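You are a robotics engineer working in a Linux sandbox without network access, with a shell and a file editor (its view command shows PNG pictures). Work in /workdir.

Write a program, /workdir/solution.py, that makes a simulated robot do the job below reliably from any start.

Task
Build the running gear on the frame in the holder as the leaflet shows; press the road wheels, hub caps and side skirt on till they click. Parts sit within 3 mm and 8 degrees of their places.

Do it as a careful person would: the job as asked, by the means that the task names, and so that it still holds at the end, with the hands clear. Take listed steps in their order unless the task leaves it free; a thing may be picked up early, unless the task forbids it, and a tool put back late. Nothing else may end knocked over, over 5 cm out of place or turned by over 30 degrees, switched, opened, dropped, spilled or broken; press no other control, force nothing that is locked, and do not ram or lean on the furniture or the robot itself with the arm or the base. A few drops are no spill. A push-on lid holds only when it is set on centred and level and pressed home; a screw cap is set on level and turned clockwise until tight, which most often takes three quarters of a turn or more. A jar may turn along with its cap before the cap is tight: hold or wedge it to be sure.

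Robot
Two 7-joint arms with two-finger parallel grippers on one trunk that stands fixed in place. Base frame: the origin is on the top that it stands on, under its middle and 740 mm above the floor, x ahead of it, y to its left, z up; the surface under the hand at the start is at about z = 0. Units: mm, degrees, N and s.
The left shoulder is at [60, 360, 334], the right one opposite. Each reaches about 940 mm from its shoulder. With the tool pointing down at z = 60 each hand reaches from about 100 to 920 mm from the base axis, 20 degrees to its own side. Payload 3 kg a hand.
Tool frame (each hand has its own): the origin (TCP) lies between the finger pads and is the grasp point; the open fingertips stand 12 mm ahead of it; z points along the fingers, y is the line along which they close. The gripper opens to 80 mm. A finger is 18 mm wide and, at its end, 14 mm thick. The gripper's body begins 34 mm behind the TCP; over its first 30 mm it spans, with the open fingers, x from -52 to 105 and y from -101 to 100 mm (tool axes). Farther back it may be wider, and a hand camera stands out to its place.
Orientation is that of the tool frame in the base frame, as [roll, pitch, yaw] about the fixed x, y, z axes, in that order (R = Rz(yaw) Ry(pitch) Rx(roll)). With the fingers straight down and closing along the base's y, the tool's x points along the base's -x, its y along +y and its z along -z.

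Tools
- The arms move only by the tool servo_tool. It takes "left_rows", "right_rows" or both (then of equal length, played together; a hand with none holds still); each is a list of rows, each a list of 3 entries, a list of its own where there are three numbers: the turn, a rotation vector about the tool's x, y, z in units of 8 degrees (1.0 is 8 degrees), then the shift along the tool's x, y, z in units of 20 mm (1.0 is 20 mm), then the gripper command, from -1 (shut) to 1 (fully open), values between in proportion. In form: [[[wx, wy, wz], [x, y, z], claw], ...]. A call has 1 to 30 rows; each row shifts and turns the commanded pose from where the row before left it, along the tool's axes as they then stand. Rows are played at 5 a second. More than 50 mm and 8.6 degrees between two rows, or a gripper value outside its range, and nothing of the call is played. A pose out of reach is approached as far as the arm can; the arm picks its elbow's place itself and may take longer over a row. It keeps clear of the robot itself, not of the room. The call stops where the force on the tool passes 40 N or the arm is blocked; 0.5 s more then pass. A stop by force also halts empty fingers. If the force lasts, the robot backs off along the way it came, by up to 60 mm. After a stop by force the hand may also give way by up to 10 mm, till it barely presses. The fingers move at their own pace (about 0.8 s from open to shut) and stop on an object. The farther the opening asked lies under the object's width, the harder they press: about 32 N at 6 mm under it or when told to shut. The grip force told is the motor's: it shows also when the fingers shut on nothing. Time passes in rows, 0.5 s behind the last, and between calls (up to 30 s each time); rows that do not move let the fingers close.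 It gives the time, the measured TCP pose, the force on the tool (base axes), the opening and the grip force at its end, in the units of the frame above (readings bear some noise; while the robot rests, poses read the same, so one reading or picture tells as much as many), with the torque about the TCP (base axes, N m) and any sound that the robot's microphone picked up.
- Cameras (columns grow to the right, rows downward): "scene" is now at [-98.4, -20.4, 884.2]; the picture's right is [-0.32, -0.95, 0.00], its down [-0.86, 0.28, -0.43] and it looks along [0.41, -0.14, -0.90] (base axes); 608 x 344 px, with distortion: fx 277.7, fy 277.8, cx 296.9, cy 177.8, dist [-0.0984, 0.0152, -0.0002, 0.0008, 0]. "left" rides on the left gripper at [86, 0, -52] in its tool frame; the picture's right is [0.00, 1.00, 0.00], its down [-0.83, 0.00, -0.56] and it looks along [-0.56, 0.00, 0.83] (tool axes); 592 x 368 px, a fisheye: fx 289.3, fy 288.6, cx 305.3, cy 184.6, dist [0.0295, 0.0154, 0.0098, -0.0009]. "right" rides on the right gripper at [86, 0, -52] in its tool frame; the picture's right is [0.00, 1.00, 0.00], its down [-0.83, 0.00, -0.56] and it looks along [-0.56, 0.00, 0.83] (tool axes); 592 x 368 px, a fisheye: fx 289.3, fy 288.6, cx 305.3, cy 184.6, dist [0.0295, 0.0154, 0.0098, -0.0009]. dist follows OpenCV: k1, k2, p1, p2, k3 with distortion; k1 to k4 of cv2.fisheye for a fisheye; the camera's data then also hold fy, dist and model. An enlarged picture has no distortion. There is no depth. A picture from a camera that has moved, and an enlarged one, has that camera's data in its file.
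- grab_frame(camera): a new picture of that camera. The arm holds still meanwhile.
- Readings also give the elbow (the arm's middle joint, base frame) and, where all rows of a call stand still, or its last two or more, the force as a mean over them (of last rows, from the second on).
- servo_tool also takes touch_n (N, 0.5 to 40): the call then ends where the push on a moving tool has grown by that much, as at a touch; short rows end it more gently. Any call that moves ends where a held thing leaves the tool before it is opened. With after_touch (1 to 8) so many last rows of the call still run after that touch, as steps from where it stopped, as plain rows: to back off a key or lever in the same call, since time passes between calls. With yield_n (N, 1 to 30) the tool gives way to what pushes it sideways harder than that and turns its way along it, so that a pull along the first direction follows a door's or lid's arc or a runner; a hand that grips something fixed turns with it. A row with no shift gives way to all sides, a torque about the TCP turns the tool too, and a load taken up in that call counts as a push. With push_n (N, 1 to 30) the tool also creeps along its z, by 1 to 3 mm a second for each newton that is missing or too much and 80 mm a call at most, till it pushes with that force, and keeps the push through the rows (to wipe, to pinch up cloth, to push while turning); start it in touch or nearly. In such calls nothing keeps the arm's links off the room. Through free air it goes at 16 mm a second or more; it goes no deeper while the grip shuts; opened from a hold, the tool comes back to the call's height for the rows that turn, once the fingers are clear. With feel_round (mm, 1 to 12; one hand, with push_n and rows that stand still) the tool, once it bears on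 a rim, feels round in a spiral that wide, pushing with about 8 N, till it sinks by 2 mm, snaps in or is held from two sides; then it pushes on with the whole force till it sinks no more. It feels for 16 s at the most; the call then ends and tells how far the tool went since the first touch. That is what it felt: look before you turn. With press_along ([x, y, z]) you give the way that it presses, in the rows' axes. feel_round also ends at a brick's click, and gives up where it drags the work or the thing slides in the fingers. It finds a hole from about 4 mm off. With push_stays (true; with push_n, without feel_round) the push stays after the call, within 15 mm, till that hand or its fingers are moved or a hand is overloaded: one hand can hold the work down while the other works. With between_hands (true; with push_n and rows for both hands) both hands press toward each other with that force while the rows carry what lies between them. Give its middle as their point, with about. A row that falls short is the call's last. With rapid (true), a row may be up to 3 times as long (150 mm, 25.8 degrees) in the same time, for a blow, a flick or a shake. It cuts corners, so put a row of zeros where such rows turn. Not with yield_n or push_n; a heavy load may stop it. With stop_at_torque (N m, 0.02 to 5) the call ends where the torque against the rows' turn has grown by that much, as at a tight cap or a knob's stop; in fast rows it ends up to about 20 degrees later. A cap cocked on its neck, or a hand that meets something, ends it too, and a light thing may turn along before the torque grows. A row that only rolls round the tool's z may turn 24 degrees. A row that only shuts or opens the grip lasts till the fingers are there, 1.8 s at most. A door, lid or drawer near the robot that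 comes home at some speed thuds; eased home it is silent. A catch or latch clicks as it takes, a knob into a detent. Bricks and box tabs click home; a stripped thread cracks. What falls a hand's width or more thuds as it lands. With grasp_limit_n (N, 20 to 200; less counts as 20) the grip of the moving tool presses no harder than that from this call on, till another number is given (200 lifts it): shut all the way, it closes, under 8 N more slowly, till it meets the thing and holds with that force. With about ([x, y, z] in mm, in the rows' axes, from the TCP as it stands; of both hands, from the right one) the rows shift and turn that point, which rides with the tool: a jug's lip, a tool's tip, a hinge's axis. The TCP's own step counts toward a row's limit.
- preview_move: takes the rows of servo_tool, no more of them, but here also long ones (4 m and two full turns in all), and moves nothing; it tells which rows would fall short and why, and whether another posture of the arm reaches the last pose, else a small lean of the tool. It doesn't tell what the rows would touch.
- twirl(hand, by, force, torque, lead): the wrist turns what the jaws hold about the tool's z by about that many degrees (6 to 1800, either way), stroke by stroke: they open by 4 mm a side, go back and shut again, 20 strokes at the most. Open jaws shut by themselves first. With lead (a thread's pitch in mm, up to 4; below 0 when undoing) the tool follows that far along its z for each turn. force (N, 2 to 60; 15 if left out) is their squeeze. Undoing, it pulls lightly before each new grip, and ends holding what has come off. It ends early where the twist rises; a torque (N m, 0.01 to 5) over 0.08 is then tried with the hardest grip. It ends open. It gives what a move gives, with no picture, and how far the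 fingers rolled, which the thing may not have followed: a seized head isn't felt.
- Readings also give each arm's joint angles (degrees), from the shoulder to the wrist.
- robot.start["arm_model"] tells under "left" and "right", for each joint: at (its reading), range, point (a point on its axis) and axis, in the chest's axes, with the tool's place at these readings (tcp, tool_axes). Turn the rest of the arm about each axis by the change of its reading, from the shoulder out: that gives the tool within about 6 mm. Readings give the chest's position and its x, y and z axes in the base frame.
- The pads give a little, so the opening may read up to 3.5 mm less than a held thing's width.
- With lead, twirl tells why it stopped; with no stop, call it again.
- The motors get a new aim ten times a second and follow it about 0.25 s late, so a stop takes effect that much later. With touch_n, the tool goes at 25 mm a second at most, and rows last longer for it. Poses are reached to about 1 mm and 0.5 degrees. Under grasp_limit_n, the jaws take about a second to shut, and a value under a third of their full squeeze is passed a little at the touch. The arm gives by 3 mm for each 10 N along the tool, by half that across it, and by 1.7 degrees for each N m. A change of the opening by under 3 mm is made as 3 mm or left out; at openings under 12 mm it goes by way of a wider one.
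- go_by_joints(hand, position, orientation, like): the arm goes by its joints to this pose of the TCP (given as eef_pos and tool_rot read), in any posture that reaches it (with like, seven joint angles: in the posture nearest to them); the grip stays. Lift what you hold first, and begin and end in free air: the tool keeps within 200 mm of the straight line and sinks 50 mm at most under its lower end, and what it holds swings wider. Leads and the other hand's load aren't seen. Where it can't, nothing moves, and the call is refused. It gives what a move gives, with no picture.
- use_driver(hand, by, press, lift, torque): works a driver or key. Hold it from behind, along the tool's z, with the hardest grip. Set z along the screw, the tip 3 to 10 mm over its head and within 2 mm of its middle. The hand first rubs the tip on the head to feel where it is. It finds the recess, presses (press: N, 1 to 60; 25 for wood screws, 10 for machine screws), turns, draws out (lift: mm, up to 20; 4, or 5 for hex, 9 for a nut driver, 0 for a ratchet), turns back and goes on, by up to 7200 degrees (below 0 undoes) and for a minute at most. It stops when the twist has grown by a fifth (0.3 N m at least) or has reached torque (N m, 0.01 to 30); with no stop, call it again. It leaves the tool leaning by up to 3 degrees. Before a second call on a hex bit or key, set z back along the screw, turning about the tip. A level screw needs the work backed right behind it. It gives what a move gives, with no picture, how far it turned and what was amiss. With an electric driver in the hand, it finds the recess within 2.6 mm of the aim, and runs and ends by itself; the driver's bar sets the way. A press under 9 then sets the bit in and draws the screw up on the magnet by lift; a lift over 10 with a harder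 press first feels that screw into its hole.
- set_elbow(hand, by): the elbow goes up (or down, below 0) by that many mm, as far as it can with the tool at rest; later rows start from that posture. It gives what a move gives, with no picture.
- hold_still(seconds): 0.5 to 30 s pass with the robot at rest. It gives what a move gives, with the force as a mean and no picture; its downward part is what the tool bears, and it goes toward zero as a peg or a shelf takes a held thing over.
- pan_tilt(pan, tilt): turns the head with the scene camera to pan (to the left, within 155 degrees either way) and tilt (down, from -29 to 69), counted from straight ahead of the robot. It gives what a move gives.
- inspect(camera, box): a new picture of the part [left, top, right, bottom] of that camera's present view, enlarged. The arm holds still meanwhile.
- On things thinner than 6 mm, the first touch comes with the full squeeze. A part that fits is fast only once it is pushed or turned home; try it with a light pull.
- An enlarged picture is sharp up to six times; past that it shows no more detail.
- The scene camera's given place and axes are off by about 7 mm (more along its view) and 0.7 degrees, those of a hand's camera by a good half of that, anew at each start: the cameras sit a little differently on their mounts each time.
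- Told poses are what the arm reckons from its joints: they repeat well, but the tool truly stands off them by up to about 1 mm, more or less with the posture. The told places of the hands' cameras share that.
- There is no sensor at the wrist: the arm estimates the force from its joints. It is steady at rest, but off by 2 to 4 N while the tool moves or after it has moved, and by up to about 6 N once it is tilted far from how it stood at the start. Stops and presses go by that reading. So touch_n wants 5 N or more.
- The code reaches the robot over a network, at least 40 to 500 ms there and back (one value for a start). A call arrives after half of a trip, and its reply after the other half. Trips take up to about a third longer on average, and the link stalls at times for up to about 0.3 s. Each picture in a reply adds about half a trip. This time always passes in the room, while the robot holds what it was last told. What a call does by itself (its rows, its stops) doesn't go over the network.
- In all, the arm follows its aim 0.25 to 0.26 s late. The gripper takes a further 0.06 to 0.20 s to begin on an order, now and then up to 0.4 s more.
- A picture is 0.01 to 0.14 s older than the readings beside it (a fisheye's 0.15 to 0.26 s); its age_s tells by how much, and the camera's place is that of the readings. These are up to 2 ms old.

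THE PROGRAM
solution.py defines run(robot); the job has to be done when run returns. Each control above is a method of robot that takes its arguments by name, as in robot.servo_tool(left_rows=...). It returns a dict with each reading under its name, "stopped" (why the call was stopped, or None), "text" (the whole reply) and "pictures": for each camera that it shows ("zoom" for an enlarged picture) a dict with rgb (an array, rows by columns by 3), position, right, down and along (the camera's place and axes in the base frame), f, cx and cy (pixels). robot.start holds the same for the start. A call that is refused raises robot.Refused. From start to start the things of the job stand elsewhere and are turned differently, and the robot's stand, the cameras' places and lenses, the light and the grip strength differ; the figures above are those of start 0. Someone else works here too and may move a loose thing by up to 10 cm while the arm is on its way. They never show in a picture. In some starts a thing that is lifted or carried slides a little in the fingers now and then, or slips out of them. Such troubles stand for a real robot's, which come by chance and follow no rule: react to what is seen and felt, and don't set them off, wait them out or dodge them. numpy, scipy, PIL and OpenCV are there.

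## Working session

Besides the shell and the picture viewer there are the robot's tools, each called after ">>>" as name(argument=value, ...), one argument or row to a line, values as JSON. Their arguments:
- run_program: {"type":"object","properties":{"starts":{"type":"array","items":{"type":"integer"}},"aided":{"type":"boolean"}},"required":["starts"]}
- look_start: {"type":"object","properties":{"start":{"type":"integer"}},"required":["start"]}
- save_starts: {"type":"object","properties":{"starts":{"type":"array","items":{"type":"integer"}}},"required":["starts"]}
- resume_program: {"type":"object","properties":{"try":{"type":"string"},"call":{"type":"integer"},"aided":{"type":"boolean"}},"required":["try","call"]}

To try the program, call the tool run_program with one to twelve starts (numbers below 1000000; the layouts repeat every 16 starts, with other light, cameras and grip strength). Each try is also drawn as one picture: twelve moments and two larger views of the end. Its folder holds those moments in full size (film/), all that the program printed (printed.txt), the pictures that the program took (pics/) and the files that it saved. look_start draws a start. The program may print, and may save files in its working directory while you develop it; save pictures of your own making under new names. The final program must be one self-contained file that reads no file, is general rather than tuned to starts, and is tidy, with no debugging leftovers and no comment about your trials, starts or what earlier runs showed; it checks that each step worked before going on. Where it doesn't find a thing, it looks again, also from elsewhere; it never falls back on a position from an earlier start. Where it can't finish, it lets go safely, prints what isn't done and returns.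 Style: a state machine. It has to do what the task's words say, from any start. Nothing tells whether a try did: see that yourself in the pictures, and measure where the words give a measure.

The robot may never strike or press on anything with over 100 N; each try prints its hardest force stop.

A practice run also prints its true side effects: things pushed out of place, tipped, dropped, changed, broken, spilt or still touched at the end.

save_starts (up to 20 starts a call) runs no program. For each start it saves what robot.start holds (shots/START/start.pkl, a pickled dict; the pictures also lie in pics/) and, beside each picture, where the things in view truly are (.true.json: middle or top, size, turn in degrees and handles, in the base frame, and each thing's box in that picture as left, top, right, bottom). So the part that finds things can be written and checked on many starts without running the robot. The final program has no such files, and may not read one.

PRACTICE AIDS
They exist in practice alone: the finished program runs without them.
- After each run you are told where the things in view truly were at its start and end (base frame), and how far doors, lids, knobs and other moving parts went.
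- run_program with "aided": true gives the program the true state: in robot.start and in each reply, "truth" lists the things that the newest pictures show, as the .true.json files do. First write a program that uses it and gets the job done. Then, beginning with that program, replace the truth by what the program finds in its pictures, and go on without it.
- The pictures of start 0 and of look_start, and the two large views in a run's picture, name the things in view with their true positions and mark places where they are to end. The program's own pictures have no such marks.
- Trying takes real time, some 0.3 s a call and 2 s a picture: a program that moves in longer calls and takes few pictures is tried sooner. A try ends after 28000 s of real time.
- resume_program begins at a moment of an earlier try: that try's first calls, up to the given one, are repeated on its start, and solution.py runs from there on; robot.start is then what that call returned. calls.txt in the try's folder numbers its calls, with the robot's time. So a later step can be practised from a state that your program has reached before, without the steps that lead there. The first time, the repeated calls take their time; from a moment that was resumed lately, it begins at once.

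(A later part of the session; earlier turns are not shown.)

```bash
cd /workdir; cat dev/src/c_parts.py dev/src/d_arm.py
```

```text
# ------------------------------------------------------------------ the kit

WHEEL_PINS = [(-11, y) for y in (-100, -60, -20, 20, 60, 100)]
IDLER_PIN, SPROCKET_PIN = (1, 139), (1, -139)
POSTS = [(29, 85), (29, -85)]
SKIRT_HOLES = [(9, 85), (9, -85)]
MAT_TOP, TRAY_FLOOR, PLATE_TOP = 2.0, 6.0, 13.0
WHEEL_PIN_TOP, END_PIN_TOP, POST_TOP = 26.2, 37.2, 42.0


@dataclass(eq=False)
class Kind:
    """The shape and looks of a thing.

    Its stencil names a channel and the distances from the outline at which that channel is
    high and at which it is low. Its turns are the yaws that the stencil can't tell apart.
    It counts as seen where the share `least` of its edges in view is found. Its rough edges
    are of use only once its pose is nearly known.
    """
    name: str
    outline: np.ndarray
    height: float
    stencil: tuple
    edges: list
    turns: tuple = (0,)
    least: float = 0.72
    rough_edges: tuple = ()

    def __post_init__(self):
        self.width, self.length = np.ptp(self.outline[:, :2], axis=0)
        self.is_round = self.length < 1.1 * self.width

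    def in_full(self):
        return replace(self, edges=[*self.edges, *self.rough_edges])


def flat(channel, contour, z):
    return Edge(channel, contour, ((0, z),))


def swing_arm(pin):
    """The light arm that is moulded on the frame beside a road wheel's pin."""
    corners = [(8.5, -2.45, 0), (18.9, -2.45, 0), (18.9, 2.45, 0), (8.5, 2.45, 0)]
    corners = to_base(pose(*pin, yaw=40.3), corners)[:, :2]
    return np.vstack([segment(corners[i], corners[i + 1], 2) for i in range(3)])


def tooth(yaw):
    corners = [(12.1, -1.7, 0), (13.8, -1.4, 0), (13.8, 1.4, 0), (12.1, 1.7, 0)]
    corners = to_base(pose(yaw=yaw), corners)[:, :2]
    return np.vstack([segment(corners[i], corners[i + 1], 2) for i in range(3)])


def track_loop(thickness, spacing):
    """The track's inner face, or the loop that lies that thickness outside it."""
    pulleys = [(7, -139, 15), (7, 139, 15), (-5, 100, 17), (-5, -100, 17)]
    return belt([(x, y, radius + thickness) for x, y, radius in pulleys], spacing)


PLATE = rectangle(36.9, 164.8, 8)
FRAME = Kind('frame', PLATE, PLATE_TOP, ('tan', (-25, -15, -6), (5, 10, 18)), [
    flat('light', PLATE, PLATE_TOP),
    flat('light', np.vstack([swing_arm(pin) for pin in WHEEL_PINS]), 13.6),
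    flat('light', np.vstack([circle(1.8, pin, 6) for pin in WHEEL_PINS]), WHEEL_PIN_TOP),
], turns=(0, 180))

WHEEL = Kind('road wheel', circle(16), 16, ('light', (-12, -9, -6), (-1.5,)), [
    flat('light', circle(13.0), 16),
])

IDLER_SIDE = ((-1.2, 16), (0, 14.8), (0, 0.4), (-0.4, 0))
IDLER = Kind('idler', circle(14), 16, ('olive', (-8, -5, -2), (10, 14)), [
    Edge('dark', circle(14), IDLER_SIDE),
    flat('light', hollow(circle(3.25, count=24)), 16),
], rough_edges=(Edge('olive', circle(14), IDLER_SIDE),))

SPROCKET = Kind('sprocket', circle(14), 16, ('steel', (-7, -4), (10, 14)), [
    flat('light', hollow(circle(4.9, count=36)), 16),
    flat('light', np.vstack([tooth(yaw) for yaw in range(0, 360, 30)]), 15.6),
], turns=(-10, -5, 0, 5, 10, 15))

CAP = Kind('hub cap', circle(7.5), 11, ('red', (-5, -2), (9,)), [
    Edge('red', circle(7.5), ((-7, 11), (-3.5, 10.6), (0, 9.15), (0, 0))),
])

TRACK = Kind('track', track_loop(4.5, 6), 18, ('dark', (-2.5,), (-20, 14)), [
    Edge('dark', hollow(track_loop(0, 4)), ((0, 18), (0, 0))),
    Edge('light', hollow(track_loop(0, 6)), ((0, 18),), is_crease=True),
], turns=(0, 180), least=0.6, rough_edges=(Edge('dark', track_loop(4.3, 3), ((0, 17), (0, 1))),))

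SKIRT = Kind('side skirt', rectangle(17, 118, 5), 9, ('tan', (-3, -8), (7, 12)), [
    flat('light', rectangle(17, 118, 5), 9),
    flat('light', np.vstack([hollow(circle(3.75, hole, 20)) for hole in SKIRT_HOLES]), 9),
], turns=(0, 180))

TRAY = Kind('tray', rectangle(85, 135, 4), 11, ('blue', (-3, -9), (3, 9)), [
    Edge('blue', rectangle(85, 135, 10), ((0, 11), (0, 4))),
], least=0.45)

# The leaflet is known by the foot of its face, which leans back.
LEAFLET_LEAN, LEAFLET_TOP = 0.53, 265
LEAFLET = Kind('leaflet', rectangle(30, 210, 10), 0, ('steel', (-2, -6, -12), (4, 8, 14)), [
    flat('steel', segment((-26, 200), (-26, -200), 8), 0),
])

ROUND_KINDS = (WHEEL, IDLER, SPROCKET, CAP)


# ------------------------------------------------------------------ finding things

def likely_places(view, kind, area, floor, count):
    """The best few poses of the kind's stencil within the area, taken to lie on that floor."""
    step = 1.5 if kind.is_round else 3.0
    channel, highs, lows = kind.stencil
    image, shown, places = view.plan(channel, area, floor + kind.height, step)
    if not shown.any():
        return []
    image = cv2.GaussianBlur(np.where(shown, image, np.median(image[shown])), (0, 0), 0.7)
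    half = int((np.hypot(kind.width, kind.length) / 2 + 1.5 * max(lows)) / step) + 2
    yaws = [0] if kind.is_round else range(-90, 270 if kind is TRACK else 90, 3)
    scores = []
    for yaw in yaws:
        kernel = np.zeros((2 * half + 1, 2 * half + 1), np.float32)
        for distances, sign in ((highs, 1), (lows, -1)):
            points = np.vstack([raised(grown(kind.outline, by), 0) for by in distances])
            cells = np.rint(to_base(pose(yaw=yaw), points)[:, :2] / step).astype(int) + half
            np.add.at(kernel, tuple(cells.T), sign / len(cells))
        scores.append(cv2.filter2D(image, -1, kernel, borderType=cv2.BORDER_REPLICATE))
    score, turn, found = np.max(scores, 0), np.argmax(scores, 0), []
    while len(found) < count and score.max() > 0.15:
        cell = np.unravel_index(score.argmax(), score.shape)
        found.append(pose(*places[cell], floor, yaws[turn[cell]]))
        score[np.linalg.norm(places - places[cell], axis=-1) < 0.8 * kind.width] = 0
    return found


def lowered(view, kind, at, floor):
    """The pose on that floor at which the thing's top shows where it does at `at`."""
    top = at[:3] + (0, 0, kind.height)
    top = top + (top - view.origin) * (floor - at[2]) / (top[2] - view.origin[2])
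    return pose(top[0], top[1], floor, *at[3:])


def fit_thing(view, kind, guess, spread, span, turns=None, arrange=lambda values: values):
    """The best of the fits that begin at the guess, turned each way that it may lie."""
    reaches = (2, 1, 0.5, 0.3) if kind.is_round else (5, 3, 1.5, 0.8, 0.5)
    spread = np.multiply(spread, [1, 1, 1, len(kind.turns) > 1 or not kind.is_round, 1, 1])
    fits = [adjust([view], kind.edges, guess + pose(yaw=turn), spread, span, reaches, arrange)
            for turn in turns or kind.turns]
    return max(fits, key=lambda fit: fit[1])


def find(views, kind, area, floor_at, count):
    """Poses of the things of a kind that lie in the area, the best seen first."""
    found, spread = [], (20, 20, 0.2 if kind.is_round else 0, 6, 0, 0)
    for view in views:
        for place in likely_places(view, kind, area, MAT_TOP, count):
            guess = lowered(view, kind, place, floor_at(place))
            at, support, in_view = fit_thing(view, kind, guess, spread, 5 if kind.is_round else 12)
            if support > kind.least and in_view > 0.4:
                found.append((support + 0.2 * in_view, at))
    kept = []
    for _, at in sorted(found, key=lambda fit: -fit[0]):
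        if all(apart(at, other) > 0.7 * kind.length for other in kept):
            kept.append(at)
    return kept


def colour_cast(view, frame):
    """The camera's colour cast, as the frame's plate shows it."""
    pixels = view.project(to_base(frame, raised(grown(PLATE, -12), PLATE_TOP)))
    shades = view.sample(view.shade(), pixels[None, view.shows(pixels)])[0]
    return view.cast + np.median(shades, 0) - PLATE_SHADE


def calibrate(pictures, frame, frame_spread, mount_spread):
    """Fits the frame's pose and the camera's mount error to pictures of the bare frame."""
    views = [View(picture) for picture in pictures]

    def arrange(values):
        for view in views:
            view.remount(values[6:])
        return values[:6]

    prior, spread = np.r_[frame, np.zeros(6)], np.r_[frame_spread, mount_spread]
    fits = [adjust(views, FRAME.edges, prior, spread, span, (5, 4, 3, 2, 1, 0.5, 0.5), arrange)
            for span in (0, 6, 10, 15, 25)]
    values, support, _ = max(fits, key=lambda fit: fit[1])
    arrange(values)
    cast = np.mean([colour_cast(view, values[:6]) for view in views], 0)
    return values[:6], values[6:], cast, support


# ------------------------------------------------------------------ the arms

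TOOL_DOWN = np.diag([-1.0, 1.0, -1.0])
FINGERTIP = 12.0
GIVE = 0.33  # mm that the arm yields along the tool for each N

# Where the wrist moves freely: its distance from its own base, and the least from the other's.
WRIST = (0, 0, 207)
EASY_REACH, BERTH = (300, 788), 178


class Arm:
    """One arm. In its hand's frame z is up, the fingers close along y, and the camera is at -x."""

    def __init__(self, robot, name):
        self.robot, self.name = robot, name
        self.side = 1 if name == 'left' else -1
        shoulder = robot.start['arm_model'][name]['point'][0]
        self.base = np.add(robot.start['chest position'], shoulder)[:2]
        self.aim = pose()
        self.read(robot.start)
        self.aim, self.opening = self.at.copy(), min(self.gap, 80.0)
        self.mount, self.cast, self.frame = np.zeros(6), np.zeros(2), None
        self.easy_yaw, self.is_parked, self.clicks = -90 * self.side, False, 0

    def winding(self, at):
        """How far the hand is turned inward from pointing away from the arm's base."""
        azimuth = np.degrees(np.arctan2(at[1] - self.base[1], at[0] - self.base[0]))
        return wrapped(self.side * (azimuth - at[3]) - 45) + 45, azimuth

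    def unwound(self, at):
        """The same pose, with the yaw that the wrist gets to without passing its stop."""
        winding, azimuth = self.winding(at)
        return pose(*at[:3], azimuth - self.side * winding, *at[4:])

    def may_take(self, at):
        return self.strain(at) < 35 and -112 < self.winding(at)[0] < 204

    def strain(self, at):
        """How far the hand's pose takes the wrist out of its easy reach."""
        wrist = to_base(at, WRIST)
        own, other = apart(wrist, self.base), apart(wrist, self.base * (1, -1))
        return max(0, EASY_REACH[0] - own, own - EASY_REACH[1], BERTH - other)

    def read(self, reply):
        tool = Rotation.from_euler('xyz', reply[self.name + '_tool_rot'], degrees=True)
        self.at = pose_of(reply[self.name + '_eef_pos'], tool.as_matrix() @ TOOL_DOWN, self.aim[3])
        self.gap, self.was_stopped = reply[self.name + '_finger_gap'], bool(reply.get('stopped'))
        self.is_twisted = abs(reply[self.name + '_joint angles'][2]) > 50

    def rows(self, stops, pace, swing):
        """Rows that lead from the present aim through the stops in straight lines."""
        rows, here = [], self.aim
        for stop in stops:
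            way = stop - here
            count = max(1, np.linalg.norm(way[:3]) / pace, np.linalg.norm(way[3:]) / swing)
            for step in np.linspace(here, stop, int(np.ceil(count)) + 1)[1:]:
                axes = rotation(here) @ TOOL_DOWN
                turn = Rotation.from_matrix(axes.T @ rotation(step) @ TOOL_DOWN)
                rows.append([(turn.as_rotvec(degrees=True) / 8).tolist(),
                             ((step - here)[:3] @ axes / 20).tolist(), self.opening / 40 - 1])
                here = step
        return rows

    def play(self, rows, **options):
        for first in range(0, len(rows), 30):
            reply = self.robot.servo_tool(**{self.name + '_rows': rows[first:first + 30]}, **options)
            self.clicks += 'snap' in str(reply.get('heard'))
            if reply['stopped']:
                break
        return reply

    def go(self, *stops, pace=45.0, swing=8.0, rest=1, **options):
        """Moves through the stops, and tells whether the hand got to the last."""
        moving = np.ptp([self.aim, *stops], axis=0) > 1e-6
        reply = self.play(self.rows([*stops] + [stops[-1]] * rest, pace, swing), **options)
        self.aim = stops[-1].copy()
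        self.read(reply)
        astray = np.abs(self.at - self.aim) > (3, 3, 6, 1, 1, 1)
        if reply['stopped']:
            astray |= moving
        self.aim[astray] = self.at[astray]
        return not (reply['stopped'] or astray.any())

    def swing_to(self, goal):
        """Goes to a pose in free air by the joints, into the posture with the elbow on top."""
        winding, azimuth = self.winding(goal)
        tool = Rotation.from_matrix(rotation(goal) @ TOOL_DOWN).as_euler('xyz', degrees=True)
        try:
            reply = self.robot.go_by_joints(
                hand=self.name, position=goal[:3].tolist(), orientation=tool.tolist(),
                like=[-self.side * azimuth, 0, 0, 140, 0, 45, -winding])
        except self.robot.Refused:
            return False
        self.aim = self.unwound(goal)
        self.read(reply)
        if reply['stopped']:
            self.aim = self.at.copy()
        return not reply['stopped']

    def rise_to(self, z, **options):
        return self.go(at_height(self.aim, z), **options)

    def touch_down(self, z, force=7.0, pace=3.0):
        """Goes down to z or until it touches something, and tells whether it did touch."""
        self.rise_to(z, pace=pace, rest=0, touch_n=force)
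        return self.was_stopped

    def settle(self, goal, tolerance):
        """Steers the hand to where it reads the goal; its joints stick by about a millimetre."""
        for _ in range(5):
            miss = goal - self.at
            if (np.abs(miss) <= tolerance).all():
                break
            self.go(self.aim + miss * (np.abs(miss) > np.divide(tolerance, 2)))

    def press(self, force, *stops, rest=8, **options):
        """Pushes down with a force, through any stops, and then takes the push off again."""
        end = stops[-1] if stops else self.aim
        reply = self.play(self.rows([*stops] + [end] * rest, 4.0, 1.0), push_n=force, **options)
        self.aim = end.copy()
        self.read(reply)
        if self.was_stopped:
            self.aim = self.at.copy()
        else:
            self.aim[2] = self.at[2] - GIVE * max(0.0, reply[self.name + '_force'][2])
            self.rise_to(self.at[2], pace=3.0, rest=0)

    def grip(self, opening):
        self.opening = opening
        self.read(self.play(self.rows([self.aim], 1.0, 1.0)))

    def reaches(self, *stops):
        rows = self.rows(stops, 200.0, 45.0)
        return 'every row is in reach' in self.robot.preview_move(**{self.name + '_rows': rows})['text']

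    def picture(self):
        return self.robot.grab_frame(camera=self.name)['pictures'][self.name]

    def view(self):
        return View(self.picture(), self.mount, self.cast)

    def close_view(self):
        """An enlarged view of what lies between the fingers."""
        wide = View(self.robot.start['pictures'][self.name], self.mount)
        middle = wide.project(np.array(self.robot.start[self.name + '_eef_pos']))
        corner = np.minimum(middle - (90, 60), wide.size - (180, 130)).astype(int)
        picture = self.robot.inspect(camera=self.name, box=[*corner.tolist(), *(corner + (180, 130)).tolist()])
        return View(picture['pictures']['zoom'], self.mount, self.cast)
```

```bash
cd /workdir; cat dev/src/e_table.py
```

```text
# ------------------------------------------------------------------ the table

@dataclass(eq=False)
class Part:
    kind: Kind
    at: np.ndarray


@dataclass(eq=False)
class Seat:
    """A place on the frame.

    The part meets it with its underside at the height `entry`, and goes home with that many
    clicks under the force.
    """
    name: str
    kind: Kind
    place: np.ndarray
    entry: float
    force: float
    clicks: int
    is_filled: bool = False


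def seats_in_order():
    wheels = sorted(enumerate(WHEEL_PINS[::-1], 1), key=lambda item: (item[1][1] < 0, abs(item[1][1])))
    return [
        *(Seat(f'road wheel {number}', WHEEL, pose(*pin, 15), WHEEL_PIN_TOP, 25, 1)
          for number, pin in wheels),
        Seat('sprocket', SPROCKET, pose(*SPROCKET_PIN, 15), END_PIN_TOP, 8, 0),
        Seat('idler', IDLER, pose(*IDLER_PIN, 15), END_PIN_TOP, 8, 0),
        Seat('front hub cap', CAP, pose(*IDLER_PIN, 31.5), END_PIN_TOP, 16, 1),
        Seat('rear hub cap', CAP, pose(*SPROCKET_PIN, 31.5), END_PIN_TOP, 16, 1),
        Seat('track', TRACK, pose(-6, 0, 14), 42, 8, 0),
        Seat('side skirt', SKIRT, pose(20, 0, 33), POST_TOP, 25, 1),
    ]


def shows_seated(view, frame, seat):
    kind, place = seat.kind.in_full(), composed(frame, seat.place)
    at, support, _ = fit_thing(view, kind, place, (1.5, 1.5, 0.7, 1, 0, 0), 3, None if kind.is_round else [0])
    return support > 0.55 * kind.least and apart(at, place) < 3


# Obstacles are rows (x, y, top): points with all that lies below them taken as solid.

def obstacle_of(kind, at):
    return to_base(at, np.vstack([raised(kind.outline, kind.height), (0, 0, kind.height)]))


HOLDER = np.vstack([
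    raised(rectangle(50.3, 178, 4), 8), raised(rectangle(12, 200, 5), 10),
    raised(rectangle(42.7, 170.6, 4), PLATE_TOP + 0.5),
    *(raised(circle(3, pin, 8), WHEEL_PIN_TOP) for pin in WHEEL_PINS),
    *(raised(circle(4, pin, 8), END_PIN_TOP) for pin in (IDLER_PIN, SPROCKET_PIN)),
    *(raised(circle(6, post, 16), POST_TOP) for post in POSTS),
])

LEAFLET_FACE = np.array([(-30 + LEAFLET_LEAN * z, y, z) for y in np.linspace(-215, 215, 30)
                         for z in (*range(0, 90, 3), *range(90, LEAFLET_TOP + 10, 10))])

HEAD_POLE = np.vstack([raised(rectangle(65, 35, 6), 40),
                       *(raised(rectangle(35, 35, 6), z) for z in (120, 250, 900))])


def robot_body(arms):
    bases = np.vstack([circle(100, arm.base) for arm in arms])
    return np.vstack([HEAD_POLE, *(raised(bases, z) for z in (60, 120, 250, 400))])


class Table:
    """What is known of the things on the table."""

    def __init__(self, frame, arms):
        self.frame, self.seats, self.robot_body = frame, seats_in_order(), robot_body(arms)
        self.leaflet, self.trays, self.loose = None, [], []

    def area(self):
        return 70, self.frame[0] + 320, self.frame[1] - 640, self.frame[1] + 600

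    def floor(self, at):
        """The height of what a part lies on there."""
        def lies_on(kind, place):
            return (np.abs(to_local(place, at[:3])[:2]) < (kind.width / 2, kind.length / 2)).all()

        if lies_on(FRAME, self.frame):
            return PLATE_TOP
        return TRAY_FLOOR if any(lies_on(TRAY, tray) for tray in self.trays) else MAT_TOP

    def is_at_frame(self, at):
        return (np.abs(to_local(self.frame, at[:3])[:2]) < (70, 200)).all()

    def wanted(self):
        return Counter(seat.kind for seat in self.seats if not seat.is_filled)

    def note(self, views, area, kinds):
        """Records the loose parts of these kinds that the views show, and returns them."""
        seen = [Part(kind, at) for kind in kinds
                for at in find(views, kind, area, self.floor, self.wanted()[kind] + 2)
                if self.may_lie(kind, at)]
        for part in seen:
            only_one = sum(seat.kind is part.kind for seat in self.seats) == 1
            self.loose = [other for other in self.loose if other in seen
                          or not (apart(other.at, part.at) < 12 or only_one and other.kind is part.kind)]
            if not (only_one and any(other.kind is part.kind for other in self.loose)):
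                self.loose.append(part)
        return [part for part in seen if part in self.loose]

    def may_lie(self, kind, at):
        """Rules out parts that are already built in, and those that the leaflet pictures."""
        if self.leaflet is not None:
            x, y, _ = to_local(self.leaflet, at[:3])
            if x > -30 and abs(y) < 270:
                return False
        return all(apart(at, to_base(self.frame, seat.place[:3])) > 14
                   for seat in self.seats if seat.is_filled and seat.kind is kind)

    def obstacles(self, but=None):
        points = [self.robot_body, to_base(self.frame, HOLDER)]
        points += [obstacle_of(seat.kind, composed(self.frame, seat.place))
                   for seat in self.seats if seat.is_filled]
        points += [obstacle_of(TRAY, tray) for tray in self.trays]
        points += [obstacle_of(part.kind, part.at) for part in self.loose if part is not but]
        if self.leaflet is not None:
            points.append(to_base(self.leaflet, LEAFLET_FACE))
        return np.vstack(points)


# Shapes are rows (x0, x1, half width, bottom): boxes that are open toward the top.

def hand_shape(opening):
    return np.array([(-9, 9, opening / 2 + 14, -FINGERTIP), (-10.5, 10.5, opening / 2 + 26, 7),
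                     (-35, 35, 93, 34), (-35, 35, 101, 44), (-105, 52, 25, 34)])


def clearance(shape, at, obstacles):
    """The room that the shape has at that pose, up to 30 mm; below 0 where it collides."""
    near = obstacles[(np.abs(obstacles[:, :2] - at[:2]) < np.abs(shape[:, :3]).max() + 70).all(1)]
    x, y, z = to_local(at, near).T[..., None]
    x0, x1, half_width, bottom = shape.T
    room = np.maximum(np.maximum(x0 - x, x - x1), np.maximum(np.abs(y) - half_width, bottom - z))
    return room.min(initial=30.0)


def route(table, arm, start, goal, shape):
    """Stops from one raised pose to another: straight, or by way of a lane along the frame."""
    obstacles, z = table.obstacles(), max(min(start[2], 200), min(goal[2], 200))
    routes = [[goal]]
    for x in table.frame[0] + np.array([50, 20, -10, -35, -60]):
        leave, arrive = pose(x, start[1], z, *start[3:]), pose(x, goal[1], z, *goal[3:])
        turn = [pose(x, table.frame[1], z, *at[3:]) for at in (start, goal)]
        routes += [[leave, goal], [arrive, goal], [leave, arrive, goal], [leave, *turn, arrive, goal]]

    def legs(stops):
        return zip([start] + stops, stops)

    def room(stops):
        poses = [at for here, there in legs(stops) for at in np.linspace(
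            here, there, int(np.linalg.norm((there - here) * (1, 1, 1, 3, 0, 0)) / 15) + 2)]
        strain = max(map(arm.strain, poses)) - max(arm.strain(start), arm.strain(goal))
        return min(enough, *(clearance(shape, at, obstacles) for at in poses)) - strain / 8

    enough = min(12.0, clearance(shape, start, obstacles), clearance(shape, goal, obstacles))
    routes.sort(key=lambda stops: sum(apart(*leg) + 10 for leg in legs(stops)))
    return next((stops for stops in routes if room(stops) > enough - 0.5), None) or max(routes, key=room)


# ------------------------------------------------------------------ planning

@dataclass(frozen=True)
class Handling:
    """How a kind is held: the TCP's height over its underside and the gap that it leaves.

    A long part is held off its middle by one of the offsets, so that the camera sees an end.
    It is looked at in the fingers that far `aside` from its seat, where it stands out. One that
    doesn't click is pressed again at the spots.
    """
    height: float
    gap: float
    offsets: tuple = (0,)
    aside: float = 0
    spots: tuple = ((0, 0),)


HANDLING = {
    WHEEL: Handling(14.5, 30.8), IDLER: Handling(14.5, 27), SPROCKET: Handling(14.5, 26.8),
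    CAP: Handling(14.5, 13.9), TRACK: Handling(14.5, 52.8, (56, 48, 40, 30), aside=-120),
    SKIRT: Handling(13.5, 33, (15, 8, 25), spots=((3, 72), (3, -72))),
}
LEAST_ROOM = 2.5


class Purpose(Enum):
    SEAT = auto()
    STAGE = auto()
    DRAG = auto()


@dataclass(eq=False)
class Plan:
    """An arm takes a part at `grip`, a pose in the part's frame, and brings it to the goal.

    The hand may lean sideways by a few degrees while it takes the part, to gain room.
    """
    purpose: Purpose
    arm: Arm
    part: Part
    grip: np.ndarray
    lean: float
    opening: float
    room: float
    goal: np.ndarray = None

    def hand(self, at):
        return self.arm.unwound(composed(at, self.grip))

    def start(self):
        return leaning(self.hand(self.part.at), self.lean)

    def may_end(self, at, obstacles):
        hand = self.hand(at)
        return self.arm.may_take(hand) and clearance(hand_shape(self.opening), hand, obstacles) > 6

    def cost(self):
        start, kind, arm = self.start(), self.part.kind, self.arm
        offset = HANDLING[kind].offsets[0] * (self.purpose is Purpose.SEAT)
        return (4 * max(0, 6 - self.room) - self.room / 10 + 3 * (self.opening < kind.width + 12) + abs(self.lean)
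                + abs(np.hypot(*self.grip[:2]) - offset) / 5 + abs(start[3] - arm.easy_yaw) / 15
                + (apart(start, arm.base) + apart(start, self.goal)) / 60 + 2 * arm.is_parked
                + (arm.strain(start) + arm.strain(self.hand(self.goal))) / 2
                + 5 * (self.purpose is not Purpose.SEAT) + abs(self.grip[4]) / 4)


def leaning(hand, lean):
    return hand + pose(z=abs(lean) / 4, roll=lean)


def grasps(purpose, arms, part, offsets, obstacles, pitches=(0,)):
    """The ways to take the part that leave the hand some room."""
    kind = part.kind
    yaws, leans = (range(0, 360, 15), [0]) if kind.is_round else ((-90, 90), (0, 4, -4))
    for yaw, offset, lean, pitch in product(yaws, offsets, leans, pitches):
        tips = pose(-offset, 0, HANDLING[kind].height - FINGERTIP + abs(pitch) / 9, pitch=pitch)
        grip = composed(pose(yaw=yaw), composed(tips, pose(z=FINGERTIP)))
        hand = leaning(composed(part.at, grip), lean)
        takers = [arm for arm in arms if arm.may_take(hand)]
        for opening in kind.width + np.array([16, 10, 6]) if takers else ():
            room = clearance(hand_shape(opening), hand, obstacles)
            if room > LEAST_ROOM:
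                yield from (Plan(purpose, arm, part, grip, lean, opening, room) for arm in takers)
            if room > 6:
                break


def seating_plans(table, arms, part, seat, obstacles):
    """Plans that bring the part straight to its seat, with the hand at its easy yaw there."""
    place = composed(table.frame, seat.place)
    for plan in grasps(Purpose.SEAT, arms, part, HANDLING[part.kind].offsets, obstacles):
        plan.goal = pose(*place[:3], plan.arm.easy_yaw - plan.grip[3]) if part.kind.is_round else place
        if abs(plan.hand(plan.goal)[3] - plan.arm.easy_yaw) < 45:
            yield plan


def free_places(table, part, shifts, turns, obstacles):
    """Poses off the frame where the part would lie clear of other things, the nearest first."""
    kind = part.kind
    shape = np.array([(-kind.width / 2, kind.width / 2, kind.length / 2, -1)])
    changes = sorted(product(shifts, turns), key=lambda change: np.hypot(*change[0]) + abs(change[1]))
    for (x, y), turn in changes:
        at = pose(part.at[0] + x, part.at[1] + y, 0, part.at[3] + turn)
        at[2] = table.floor(at)
        if not table.is_at_frame(at) and clearance(shape, at, obstacles) > 8:
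            yield at


def lane_shifts(table, part):
    """Shifts that bring a part to the lane between the robot and the frame."""
    return [table.frame[:2] - part.at[:2] + shift
            for shift in product(range(-190, -100, 20), range(-60, 61, 30))]


def table_shifts(table, part):
    """Shifts that bring a part to places all round the frame."""
    return [table.frame[:2] - part.at[:2] + shift
            for shift in product(range(-190, 100, 20), range(-380, 381, 20))]


def fetching_plans(table, arms, part, obstacles):
    """Plans that take a small part with a pitched hand, and lay it down within easy reach."""
    roomy = np.array([(-45, 45, 45, 14), (-25, 25, 25, 1)])
    for arm in arms:
        plans = list(grasps(Purpose.STAGE, [arm], part, [0], obstacles, (12, -12, 20, -20)))
        for at in free_places(table, part, table_shifts(table, part), [0], obstacles) if plans else ():
            around = to_base(at, raised(circle(25, count=6), 0))
            if clearance(roomy, at, obstacles) > 0 and not any(arm.strain(pose(*spot)) for spot in around):
                yield from (replace(plan, goal=at) for plan in plans if plan.may_end(at, obstacles))
                break


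def staging_plans(table, arms, part, seat, obstacles):
    """Plans that lay a long part down again where it can be taken as its seat needs it."""
    offsets = np.linspace(-0.3, 0.3, 7) * part.kind.length
    plans = list(grasps(Purpose.STAGE, arms, part, offsets, obstacles))
    turns = wrapped(table.frame[3] - part.at[3] + np.array([0, 25, -25, 155, -155]))
    for at in free_places(table, part, lane_shifts(table, part), turns, obstacles) if plans else ():
        onward = seating_plans(table, arms, Part(part.kind, at), seat, obstacles)
        if any(plan.room > 12 and plan.arm.winding(plan.start())[0] < 190 for plan in onward):
            fitting = [replace(plan, goal=at) for plan in plans if plan.may_end(at, obstacles)]
            if fitting:
                return fitting
    return []


def dragging_plans(table, arms, part, obstacles):
    """Plans that slide a flat part by two fingertips on its top to where the hand has more room."""
    def room(at):
        plans = grasps(Purpose.SEAT, arms, Part(part.kind, at), HANDLING[part.kind].offsets[:1], obstacles)
        return min(9, max((plan.room for plan in plans), default=0)) - apart(at, part.at) / 100

    shifts = [(x, 0) for x in range(-70, 70, 2)]
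    skew = wrapped(table.frame[3] - part.at[3], 180)
    goal = max(free_places(table, part, shifts, [skew], obstacles), key=room, default=part.at)
    if room(part.at) > 3.5 or room(goal) < LEAST_ROOM:
        return
    for arm, yaw, x in product(arms, (0, 180), (0, -8)):
        grip = composed(pose(yaw=yaw), pose(x, 0, part.kind.height + FINGERTIP))
        hand = composed(part.at, grip)
        hand_room = clearance(hand_shape(80), hand, obstacles)
        if arm.may_take(hand) and hand_room > LEAST_ROOM:
            yield Plan(Purpose.DRAG, arm, part, grip, 0, 80.0, hand_room, goal)


def plans_for(table, arms, seat, cost=Plan.cost):
    """Plans toward filling the seat, the best first."""
    def best(plans):
        ranked = sorted(plans, key=cost)
        return ranked[:3] + [plan for plan in ranked[3:] if plan.arm is not ranked[0].arm][:3] + ranked[3:6]

    parts = [(part, table.obstacles(but=part)) for part in table.loose if part.kind is seat.kind]
    direct = []
    for part, obstacles in parts:
        plans = list(seating_plans(table, arms, part, seat, obstacles))
        if part.kind.is_round and all(plan.arm.strain(plan.start()) for plan in plans):
            plans += fetching_plans(table, arms, part, obstacles)
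        direct += plans
    yield from best(direct)
    for part, obstacles in parts:
        if part.kind is SKIRT:
            yield from best(dragging_plans(table, arms, part, obstacles))
        if part.kind.is_round:
            yield from best(fetching_plans(table, arms, part, obstacles))
        else:
            yield from best(staging_plans(table, arms, part, seat, obstacles))
```

```bash
cd /workdir; cat dev/src/f_job.py
```

```text
# ------------------------------------------------------------------ the job

class State(Enum):
    SURVEY = auto()
    CALIBRATE = auto()
    SEARCH = auto()
    SWEEP = auto()
    CHOOSE = auto()
    APPROACH = auto()
    DRAG = auto()
    GRASP = auto()
    CARRY = auto()
    ALIGN = auto()
    INSERT = auto()
    PRESS = auto()
    RELEASE = auto()
    CHECK = auto()
    TAMP = auto()
    SET_DOWN = auto()
    RECOVER = auto()
    INSPECT = auto()
    WITHDRAW = auto()
    END = auto()


# How often a state may be entered for one seat before the job is given up.
PATIENCE = {State.SURVEY: 3, State.CALIBRATE: 3, State.SEARCH: 5, State.SWEEP: 2, State.TAMP: 3,
            State.CHOOSE: 45, State.APPROACH: 25, State.ALIGN: 25}
USUAL_PATIENCE = 9

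HEAD_AIMS = [(0, 62), (20, 62), (-20, 62)]
CARRY_HEIGHT, LOOK_HEIGHT = 75.0, 150.0


class Job:
    """The state machine. Each state is a method that returns the next state."""

    def __init__(self, robot):
        self.robot, self.arms = robot, [Arm(robot, 'left'), Arm(robot, 'right')]
        self.table, self.visits = None, Counter()
        self.head_picture, self.frame_picture = None, None
        self.head_mount, self.head_cast = np.zeros(6), np.zeros(2)
        self.plan = None       # what is being done for the present seat
        self.fresh = []        # the parts that the working hand has just seen
        self.held = None       # the held part's pose in the hand's frame
        self.clicks_before = 0

    @property
    def seat(self):
        return next((seat for seat in self.table.seats if not seat.is_filled), None)

    @property
    def arm(self):
        return self.plan.arm

    def run(self):
        state = State.SURVEY
        while state is not State.END:
            self.visits[state] += 1
            if self.visits[state] > PATIENCE.get(state, USUAL_PATIENCE):
                state = State.WITHDRAW
            try:
                state = getattr(self, state.name.lower())()
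            except self.robot.Refused as refusal:
                print(f'The robot refused a move: {refusal}')
                state = State.END if state is State.WITHDRAW else State.RECOVER
        self.report()

    def report(self):
        undone = [seat.name for seat in (self.table.seats if self.table else seats_in_order())
                  if not seat.is_filled]
        print('Not done: ' + ', '.join(undone) if undone else 'The running gear is complete.')

    # ---- moves and looks that several states share

    def shape(self, arm):
        """The hand's shape, with that of the part that it holds."""
        shape = hand_shape(arm.opening)
        if self.held is not None and arm is self.arm:
            kind, (x, _, z) = self.plan.part.kind, self.held[:3]
            shape = np.vstack([shape, (x - kind.length / 2, x + kind.length / 2, kind.width / 2, z)])
        return shape

    def way(self, arm, goal, height):
        """Stops that lead up to at least that height, across, and down to the goal."""
        start, over = (at_height(at, max(at[2], height)) for at in (arm.aim, arm.unwound(goal)))
        across = route(self.table, arm, start, over, self.shape(arm)) if self.table else [over]
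        return [start, *across, at_height(over, goal[2])]

    def hub(self, arm):
        """A pose in free air over the frame, from which the arm may move by its joints."""
        return pose(self.table.frame[0] - 20, self.table.frame[1], 170, arm.easy_yaw)

    def park(self, arm):
        if not arm.is_parked:
            if self.table:
                arm.go(*self.way(arm, self.hub(arm), CARRY_HEIGHT), rest=0)
            rest = pose(400, 380 * arm.side, 450, arm.easy_yaw)
            arm.is_parked = arm.swing_to(rest) or arm.go(*self.way(arm, rest, rest[2]))

    def untwist(self, arm):
        """Work near its own base winds an arm's shoulder up; this brings the elbow back on top."""
        if arm.is_twisted:
            arm.go(*self.way(arm, self.hub(arm), CARRY_HEIGHT + 25), rest=0)
            arm.swing_to(self.hub(arm))

    def take_turn(self, arm):
        """Gets the other arm out of this one's way."""
        for other in self.arms:
            if other is not arm:
                self.park(other)

    def travel(self, arm, goal, height=CARRY_HEIGHT, **options):
        self.take_turn(arm)
        arm.is_parked = False
        if apart(goal, arm.aim) > 100:
            self.untwist(arm)
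        return arm.go(*self.way(arm, goal, height), **options)

    def head_zoom(self, middle, half_x, half_y):
        """An enlarged picture of that part of the table from the head camera."""
        wide = View(self.head_picture)
        corners = wide.project(middle + np.array(list(product((-half_x, half_x), (-half_y, half_y), [0]))))
        box = np.r_[np.maximum(corners.min(0), 0), np.minimum(corners.max(0), wide.size)]
        return self.robot.inspect(camera='scene', box=box.astype(int).tolist())['pictures']['zoom']

    def look_round(self, arm, place, reach):
        """Notes the loose parts that the hand's camera shows within reach of the place."""
        area = np.repeat(place[:2], 2) + reach * np.array([-1, 1, -1, 1])
        kinds = [kind for kind in self.table.wanted() if kind.is_round or kind is self.seat.kind]
        self.fresh = self.table.note([arm.view()], area, kinds)

    def still_holds(self):
        return abs(self.arm.gap - HANDLING[self.plan.part.kind].gap) < 2.5

    def seat_pose(self):
        """The seat's pose as the working arm reckons it."""
        return composed(self.arm.frame, self.seat.place)

    def hand_for(self, at, lift=0.0):
        """The hand's pose that brings the held part upright to a pose, or that far above it."""
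        return self.arm.unwound(composed(at + pose(z=lift), inverted(self.held)))

    def hand_over_seat(self, lift):
        place = self.seat_pose()
        if self.seat.kind.is_round:
            place[3] = self.arm.aim[3] + self.held[3]
        return self.hand_for(place, lift)

    def underside(self):
        return composed(self.arm.at, self.held)[2]

    def see_held(self):
        """Measures the part's pose in the fingers, where it may have slid or tipped."""
        arm, kind = self.arm, self.plan.part.kind.in_full()
        view = arm.close_view() if kind.is_round else arm.view()

        def in_hand(values):
            return composed(values * (1, 1, 1, 0, 1, 0), pose(yaw=values[3]))

        guess, spread = pose(*self.held[:4]), (5, 2, 1.5, 3, 1.5 if kind.is_round else 6, 0)
        fits = [fit_thing(view, kind, guess + pose(pitch=pitch), spread, span,
                          None if kind.is_round else [0], lambda values: composed(arm.at, in_hand(values)))
                for pitch, span in ((0, 3), (0, 10), (6, 5), (-6, 5))]
        values, support, _ = max(fits, key=lambda fit: fit[1] - abs(fit[0][4]) / 100)
        if kind.is_round:
            values[3] = guess[3]
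        if support > 0.45:
            self.held = in_hand(values)
        return support > 0.45

    def head_view(self):
        """The frame as the head sees it, with both hands out of the way."""
        for arm in self.arms:
            self.park(arm)
        return View(self.head_zoom(self.table.frame[:3], 90, 200), self.head_mount, self.head_cast)

    # ---- the states

    def survey(self):
        """Finds the frame and the leaflet with the head camera."""
        for arm in self.arms:
            arm.rise_to(max(arm.aim[2], 350), rest=0)
            self.park(arm)
        pan, tilt = HEAD_AIMS[self.visits[State.SURVEY] - 1]
        self.robot.pan_tilt(pan=pan, tilt=tilt)
        self.head_picture = self.robot.grab_frame(camera='scene')['pictures']['scene']
        for place in likely_places(View(self.head_picture), FRAME, (150, 700, -500, 500), 0, 3):
            self.frame_picture = self.head_zoom(place[:3] + (40, 0, 0), 200, 360)
            view = View(self.frame_picture)
            frame, support, _ = fit_thing(view, FRAME, place, (30, 30, 15, 5, 0, 0), 12)
            if support > 0.6:
                self.head_cast = colour_cast(view, frame)
                self.table = Table(at_height(frame, 0), self.arms)
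                self.find_leaflet(View(self.frame_picture, cast=self.head_cast))
                return State.CALIBRATE
        return State.SURVEY

    def find_leaflet(self, view):
        x, y = self.table.frame[:2]
        found = find([view], LEAFLET, (x + 60, x + 330, y - 380, y + 380), lambda at: 0, 2)
        self.table.leaflet = found[0] if found else self.table.leaflet

    def calibrate(self):
        """Measures the bare frame with each hand's camera, and all cameras by the frame."""
        for arm in self.arms:
            if arm.frame is not None:
                continue
            pictures, arm.opening = [], 80.0
            for x, y, z, turn in ((10, 0, 150, 0), (-11, 100, 90, 1), (-11, -70, 90, 1)):
                place = pose(*(self.table.frame[:2] + (x, y * arm.side)), z, turn * arm.easy_yaw)
                self.travel(arm, place, rest=2)
                pictures.append(arm.picture())
            frame, mount, cast, support = calibrate(
                pictures, self.table.frame, (30, 30, 0.5, 3, 0, 0), (5, 5, 8, 0.5, 0.5, 0.5))
            if support < 0.8:
                return State.SURVEY
            arm.frame, arm.mount, arm.cast = frame, mount, cast
        self.table.frame = np.mean([arm.frame for arm in self.arms], 0)
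        _, self.head_mount, self.head_cast, _ = calibrate(
            [self.frame_picture], self.table.frame, np.zeros(6), (5, 5, 8, 0.7, 0.7, 0.7))
        self.find_leaflet(View(self.frame_picture, self.head_mount, self.head_cast))
        return State.SEARCH

    def search(self):
        """Finds the trays and all loose parts with the head camera."""
        table = self.table
        for arm in self.arms:
            self.park(arm)
        views = [View(self.head_zoom(np.array([360, table.frame[1] + y, 0]), 280, 250),
                      self.head_mount, self.head_cast) for y in (350, 0, -350)]
        table.trays = find(views, TRAY, table.area(), lambda at: MAT_TOP, 2) or table.trays
        table.loose, self.fresh = [], []
        table.note(views, table.area(), table.wanted())
        return State.CHOOSE if any(part.kind is self.seat.kind for part in table.loose) else State.SWEEP

    def sweep(self):
        """Looks over the table with the hands' cameras for a part that the head doesn't see."""
        for arm in self.arms:
            for x, y in ((-60, 40), (-30, 250), (60, 420)):
                place = pose(self.table.frame[0] + x, self.table.frame[1] + y * arm.side, 200)
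                for yaw in (arm.easy_yaw, 2 * arm.easy_yaw):
                    if arm.may_take(place + pose(yaw=yaw)):
                        self.travel(arm, place + pose(yaw=yaw), 200, rest=2)
                        self.look_round(arm, place, 300)
                    if any(part.kind is self.seat.kind for part in self.fresh):
                        return State.CHOOSE
        return State.SEARCH

    def look_pose(self, plan):
        start = plan.hand(plan.part.at)
        return at_height(start, CARRY_HEIGHT if plan.part.kind.is_round else LOOK_HEIGHT)

    def is_over(self, plan):
        """Tells whether the hand stands over the plan's part and has just seen it."""
        look, hand = self.look_pose(plan), plan.arm.aim
        return plan.part in self.fresh and apart(look, hand) < 40 and abs(look[3] - hand[3]) < 35

    def cost(self, plan):
        """A part that has fallen on the frame comes first; a plan that is under way is kept."""
        is_stray = plan.part.kind.is_round and self.table.is_at_frame(plan.part.at)
        return plan.cost() - 8 * self.is_over(plan) - 100 * is_stray

    def choose(self):
        """Picks a part, an arm and a grip for the next seat."""
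        if self.seat is None:
            return State.INSPECT
        for part in self.table.loose:
            if self.plan and part.kind is self.seat.kind and apart(part.at, self.seat_pose()) < 4:
                self.table.loose.remove(part)
                return State.TAMP
        if self.plan and not self.fresh:
            self.untwist(self.arm)
        for plan in plans_for(self.table, self.arms, self.seat, self.cost):
            arm, look = plan.arm, self.look_pose(plan)
            self.take_turn(arm)
            end = plan.hand(plan.goal)
            stops = [*self.way(arm, look, look[2]), plan.start(), look, at_height(end, look[2]), end]
            if arm.reaches(*stops):
                self.plan = plan
                if not self.is_over(plan):
                    return State.APPROACH
                return State.DRAG if plan.purpose is Purpose.DRAG else State.GRASP
        return State.SEARCH

    def approach(self):
        """Goes over the part and looks where it lies now."""
        plan, look = self.plan, self.look_pose(self.plan)
        self.arm.opening = plan.opening
        self.travel(self.arm, look, look[2], rest=2)
        self.table.loose.remove(plan.part)
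        self.look_round(self.arm, plan.part.at, 130 if plan.part.kind.is_round else 260)
        return State.CHOOSE

    def come_down(self, hand, top):
        """Goes to just above a part's top and then feels its way down to the pose."""
        arm = self.arm
        above = at_height(hand, top + FINGERTIP + 5)
        arm.opening, self.fresh = self.plan.opening, []
        arrived = arm.go(at_height(hand, arm.aim[2]), at_height(above, above[2] + 15), rest=0)
        if arrived and not arm.touch_down(above[2], pace=5):
            arm.settle(above, (0.5, 0.5, 3, 1, 1, 1))
            arm.touch_down(hand[2] + max(0.0, arm.aim[2] - arm.at[2]))

    def drag(self):
        arm, plan, part = self.arm, self.plan, self.plan.part
        start, end = plan.start(), plan.hand(plan.goal)
        self.come_down(start - pose(z=5), part.at[2] + part.kind.height)
        if abs(arm.at[2] - start[2]) < 3:
            arm.press(8, at_height(arm.aim + 1.05 * (end - start), arm.aim[2]), rest=1)
            part.at = plan.goal
        arm.rise_to(CARRY_HEIGHT, rest=0)
        return State.CHOOSE

    def grasp(self):
        arm, part, start = self.arm, self.plan.part, self.plan.start()
        self.come_down(start, part.at[2] + part.kind.height)
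        if arm.at[2] > start[2] + 2.5:
            return State.RECOVER
        arm.grip(0)
        if not self.still_holds():
            return State.RECOVER
        self.table.loose.remove(part)
        self.held = inverted(self.plan.grip + pose(z=arm.at[2] - start[2] + abs(self.plan.lean) / 4))
        return State.CARRY

    def carry(self):
        arm, plan, kind = self.arm, self.plan, self.plan.part.kind
        height = CARRY_HEIGHT + (0 if kind.is_round else 8)
        end = at_height(plan.hand(plan.goal), height)
        if plan.purpose is Purpose.SEAT and kind.is_round:
            end[2:4] = self.seat.entry + 10 - self.held[2], self.roomiest_yaw(plan.hand(plan.goal))
        elif plan.purpose is Purpose.SEAT:
            end[0] += HANDLING[kind].aside
        arrived = self.travel(arm, end, height, rest=2)
        if not self.still_holds():
            return State.RECOVER
        return State.ALIGN if arrived and plan.purpose is Purpose.SEAT else State.SET_DOWN

    def roomiest_yaw(self, hand):
        shape, obstacles = hand_shape(self.seat.kind.width + 8), self.table.obstacles()
        above_plate = obstacles[(obstacles[:, 2] > 20) & (np.hypot(*(obstacles[:, :2] - hand[:2]).T) > 17)]
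        return hand[3] + max((0, 8, -8, 16, -16), key=lambda turn: min(
            4, clearance(shape, hand + pose(yaw=turn), above_plate)))

    def align(self):
        """Brings the held part over its seat, by where it is seen to sit in the fingers."""
        arm, seat = self.arm, self.seat
        if not self.see_held() or np.abs(self.held[4:]).max() > 10:
            return State.SET_DOWN
        hover = self.hand_over_seat(seat.entry + 2 - seat.place[2])
        if not seat.kind.is_round:
            arm.go(at_height(hover, arm.aim[2]), hover + pose(z=15), pace=20, rest=0)
        arm.go(at_height(hover, arm.aim[2]), hover, pace=5, rest=0)
        arm.settle(hover, (0.25, 0.25, 1.2, 2 if seat.kind.is_round else 0.1, 0.5, 0.5))
        return State.INSERT if self.still_holds() else State.RECOVER

    def insert(self):
        """Lowers the part onto its pins, and feels for them if it bears on top."""
        arm, seat = self.arm, self.seat
        self.clicks_before = arm.clicks
        arm.touch_down(self.hand_over_seat(0)[2], force=9, pace=2)
        if self.underside() > seat.place[2] + 3.2:
            arm.press(10, feel_round=3)
        if not self.still_holds():
            return State.RECOVER
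        if self.underside() < seat.place[2] + 3.2 or arm.clicks > self.clicks_before:
            return State.PRESS
        arm.rise_to(seat.entry + 12 - self.held[2], pace=10, rest=0)
        return State.CARRY if self.visits[State.INSERT] % 3 else State.SET_DOWN

    def press(self):
        self.arm.press(self.seat.force)
        return State.RELEASE

    def let_go(self, height):
        self.arm.grip(self.plan.part.kind.width + 8)
        self.held = None
        self.arm.go(at_height(self.arm.aim, self.arm.aim[2] + 25), pace=12, rest=0)
        self.arm.rise_to(height, rest=2)

    def release(self):
        self.let_go(CARRY_HEIGHT + 10)
        return State.CHECK

    def check(self):
        """Looks whether the part is on its seat; one that should click has to have been heard to."""
        arm, seat = self.arm, self.seat
        if not (seat.kind.is_round and shows_seated(arm.view(), arm.frame, seat)
                or shows_seated(self.head_view(), self.table.frame, seat)):
            return State.RECOVER
        if arm.clicks - self.clicks_before < seat.clicks and self.visits[State.TAMP] < 2:
            return State.TAMP
        seat.is_filled = True
        self.visits.clear()
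        return State.CHOOSE

    def tamp(self):
        """Presses a part that hasn't clicked with the shut fingertips."""
        arm, seat, place = self.arm, self.seat, self.seat_pose()
        arm.grip(0)
        for x, y in HANDLING[seat.kind].spots:
            spot = pose(*to_base(place, (x, y, seat.kind.height + FINGERTIP)), arm.easy_yaw)
            self.travel(arm, spot + pose(z=9), rest=0)
            arm.touch_down(spot[2] - 3)
            arm.press(seat.force)
        arm.rise_to(CARRY_HEIGHT, rest=0)
        arm.opening = seat.kind.width + 16
        arm.rise_to(CARRY_HEIGHT + 10, rest=2)
        return State.CHECK

    def set_down(self):
        """Lays the held part down: where the plan wants it, where it lay, or on a free place."""
        arm, plan, table = self.arm, self.plan, self.table
        part, obstacles = plan.part, table.obstacles()
        places = [plan.goal] * (plan.purpose is Purpose.STAGE) + [part.at]
        places += free_places(table, part, lane_shifts(table, part), [0, 90, -90, 180], obstacles)
        opening = part.kind.width + 8
        for at in places:
            hand = self.hand_for(at)
            in_reach = arm.may_take(hand) and arm.strain(hand) < arm.strain(plan.start()) + 5
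            if in_reach and clearance(hand_shape(opening), hand, obstacles) > 5:
                break
        arrived = self.travel(arm, hand + pose(z=12), CARRY_HEIGHT + 25, rest=0)
        if not self.still_holds():
            return State.RECOVER
        if not (arm.touch_down(hand[2] - 8, force=6) and self.underside() < at[2] + 15 or arrived):
            return State.SET_DOWN
        arm.rise_to(arm.at[2], rest=0)
        table.loose.append(Part(part.kind, at))
        self.let_go(CARRY_HEIGHT)
        return State.CHOOSE

    def recover(self):
        """Opens, draws back and looks afresh, after a miss, a knock or a slip."""
        if self.plan is None or self.seat is None:
            return State.WITHDRAW
        arm, part = self.arm, self.plan.part
        if self.held is not None and self.still_holds():
            return State.SET_DOWN
        self.held = None
        if part in self.table.loose:
            self.table.loose.remove(part)
        arm.grip(max(self.plan.opening, min(arm.gap + 6, 80)))
        arm.rise_to(LOOK_HEIGHT, rest=2)
        self.look_round(arm, arm.at, 260)
        return State.CHOOSE if any(other.kind is part.kind for other in self.fresh) else State.SEARCH

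    def inspect(self):
        """Looks the finished work over; the caps and the skirt hide some of it."""
        view = self.head_view()
        for seat in self.table.seats:
            seat.is_filled = seat.kind in (IDLER, SPROCKET, TRACK) or shows_seated(view, self.table.frame, seat)
        return State.WITHDRAW

    def withdraw(self):
        for _ in range(3):
            if self.held is not None and self.still_holds():
                self.set_down()
        for arm in self.arms:
            self.park(arm)
        return State.END


def run(robot):
    Job(robot).run()
```

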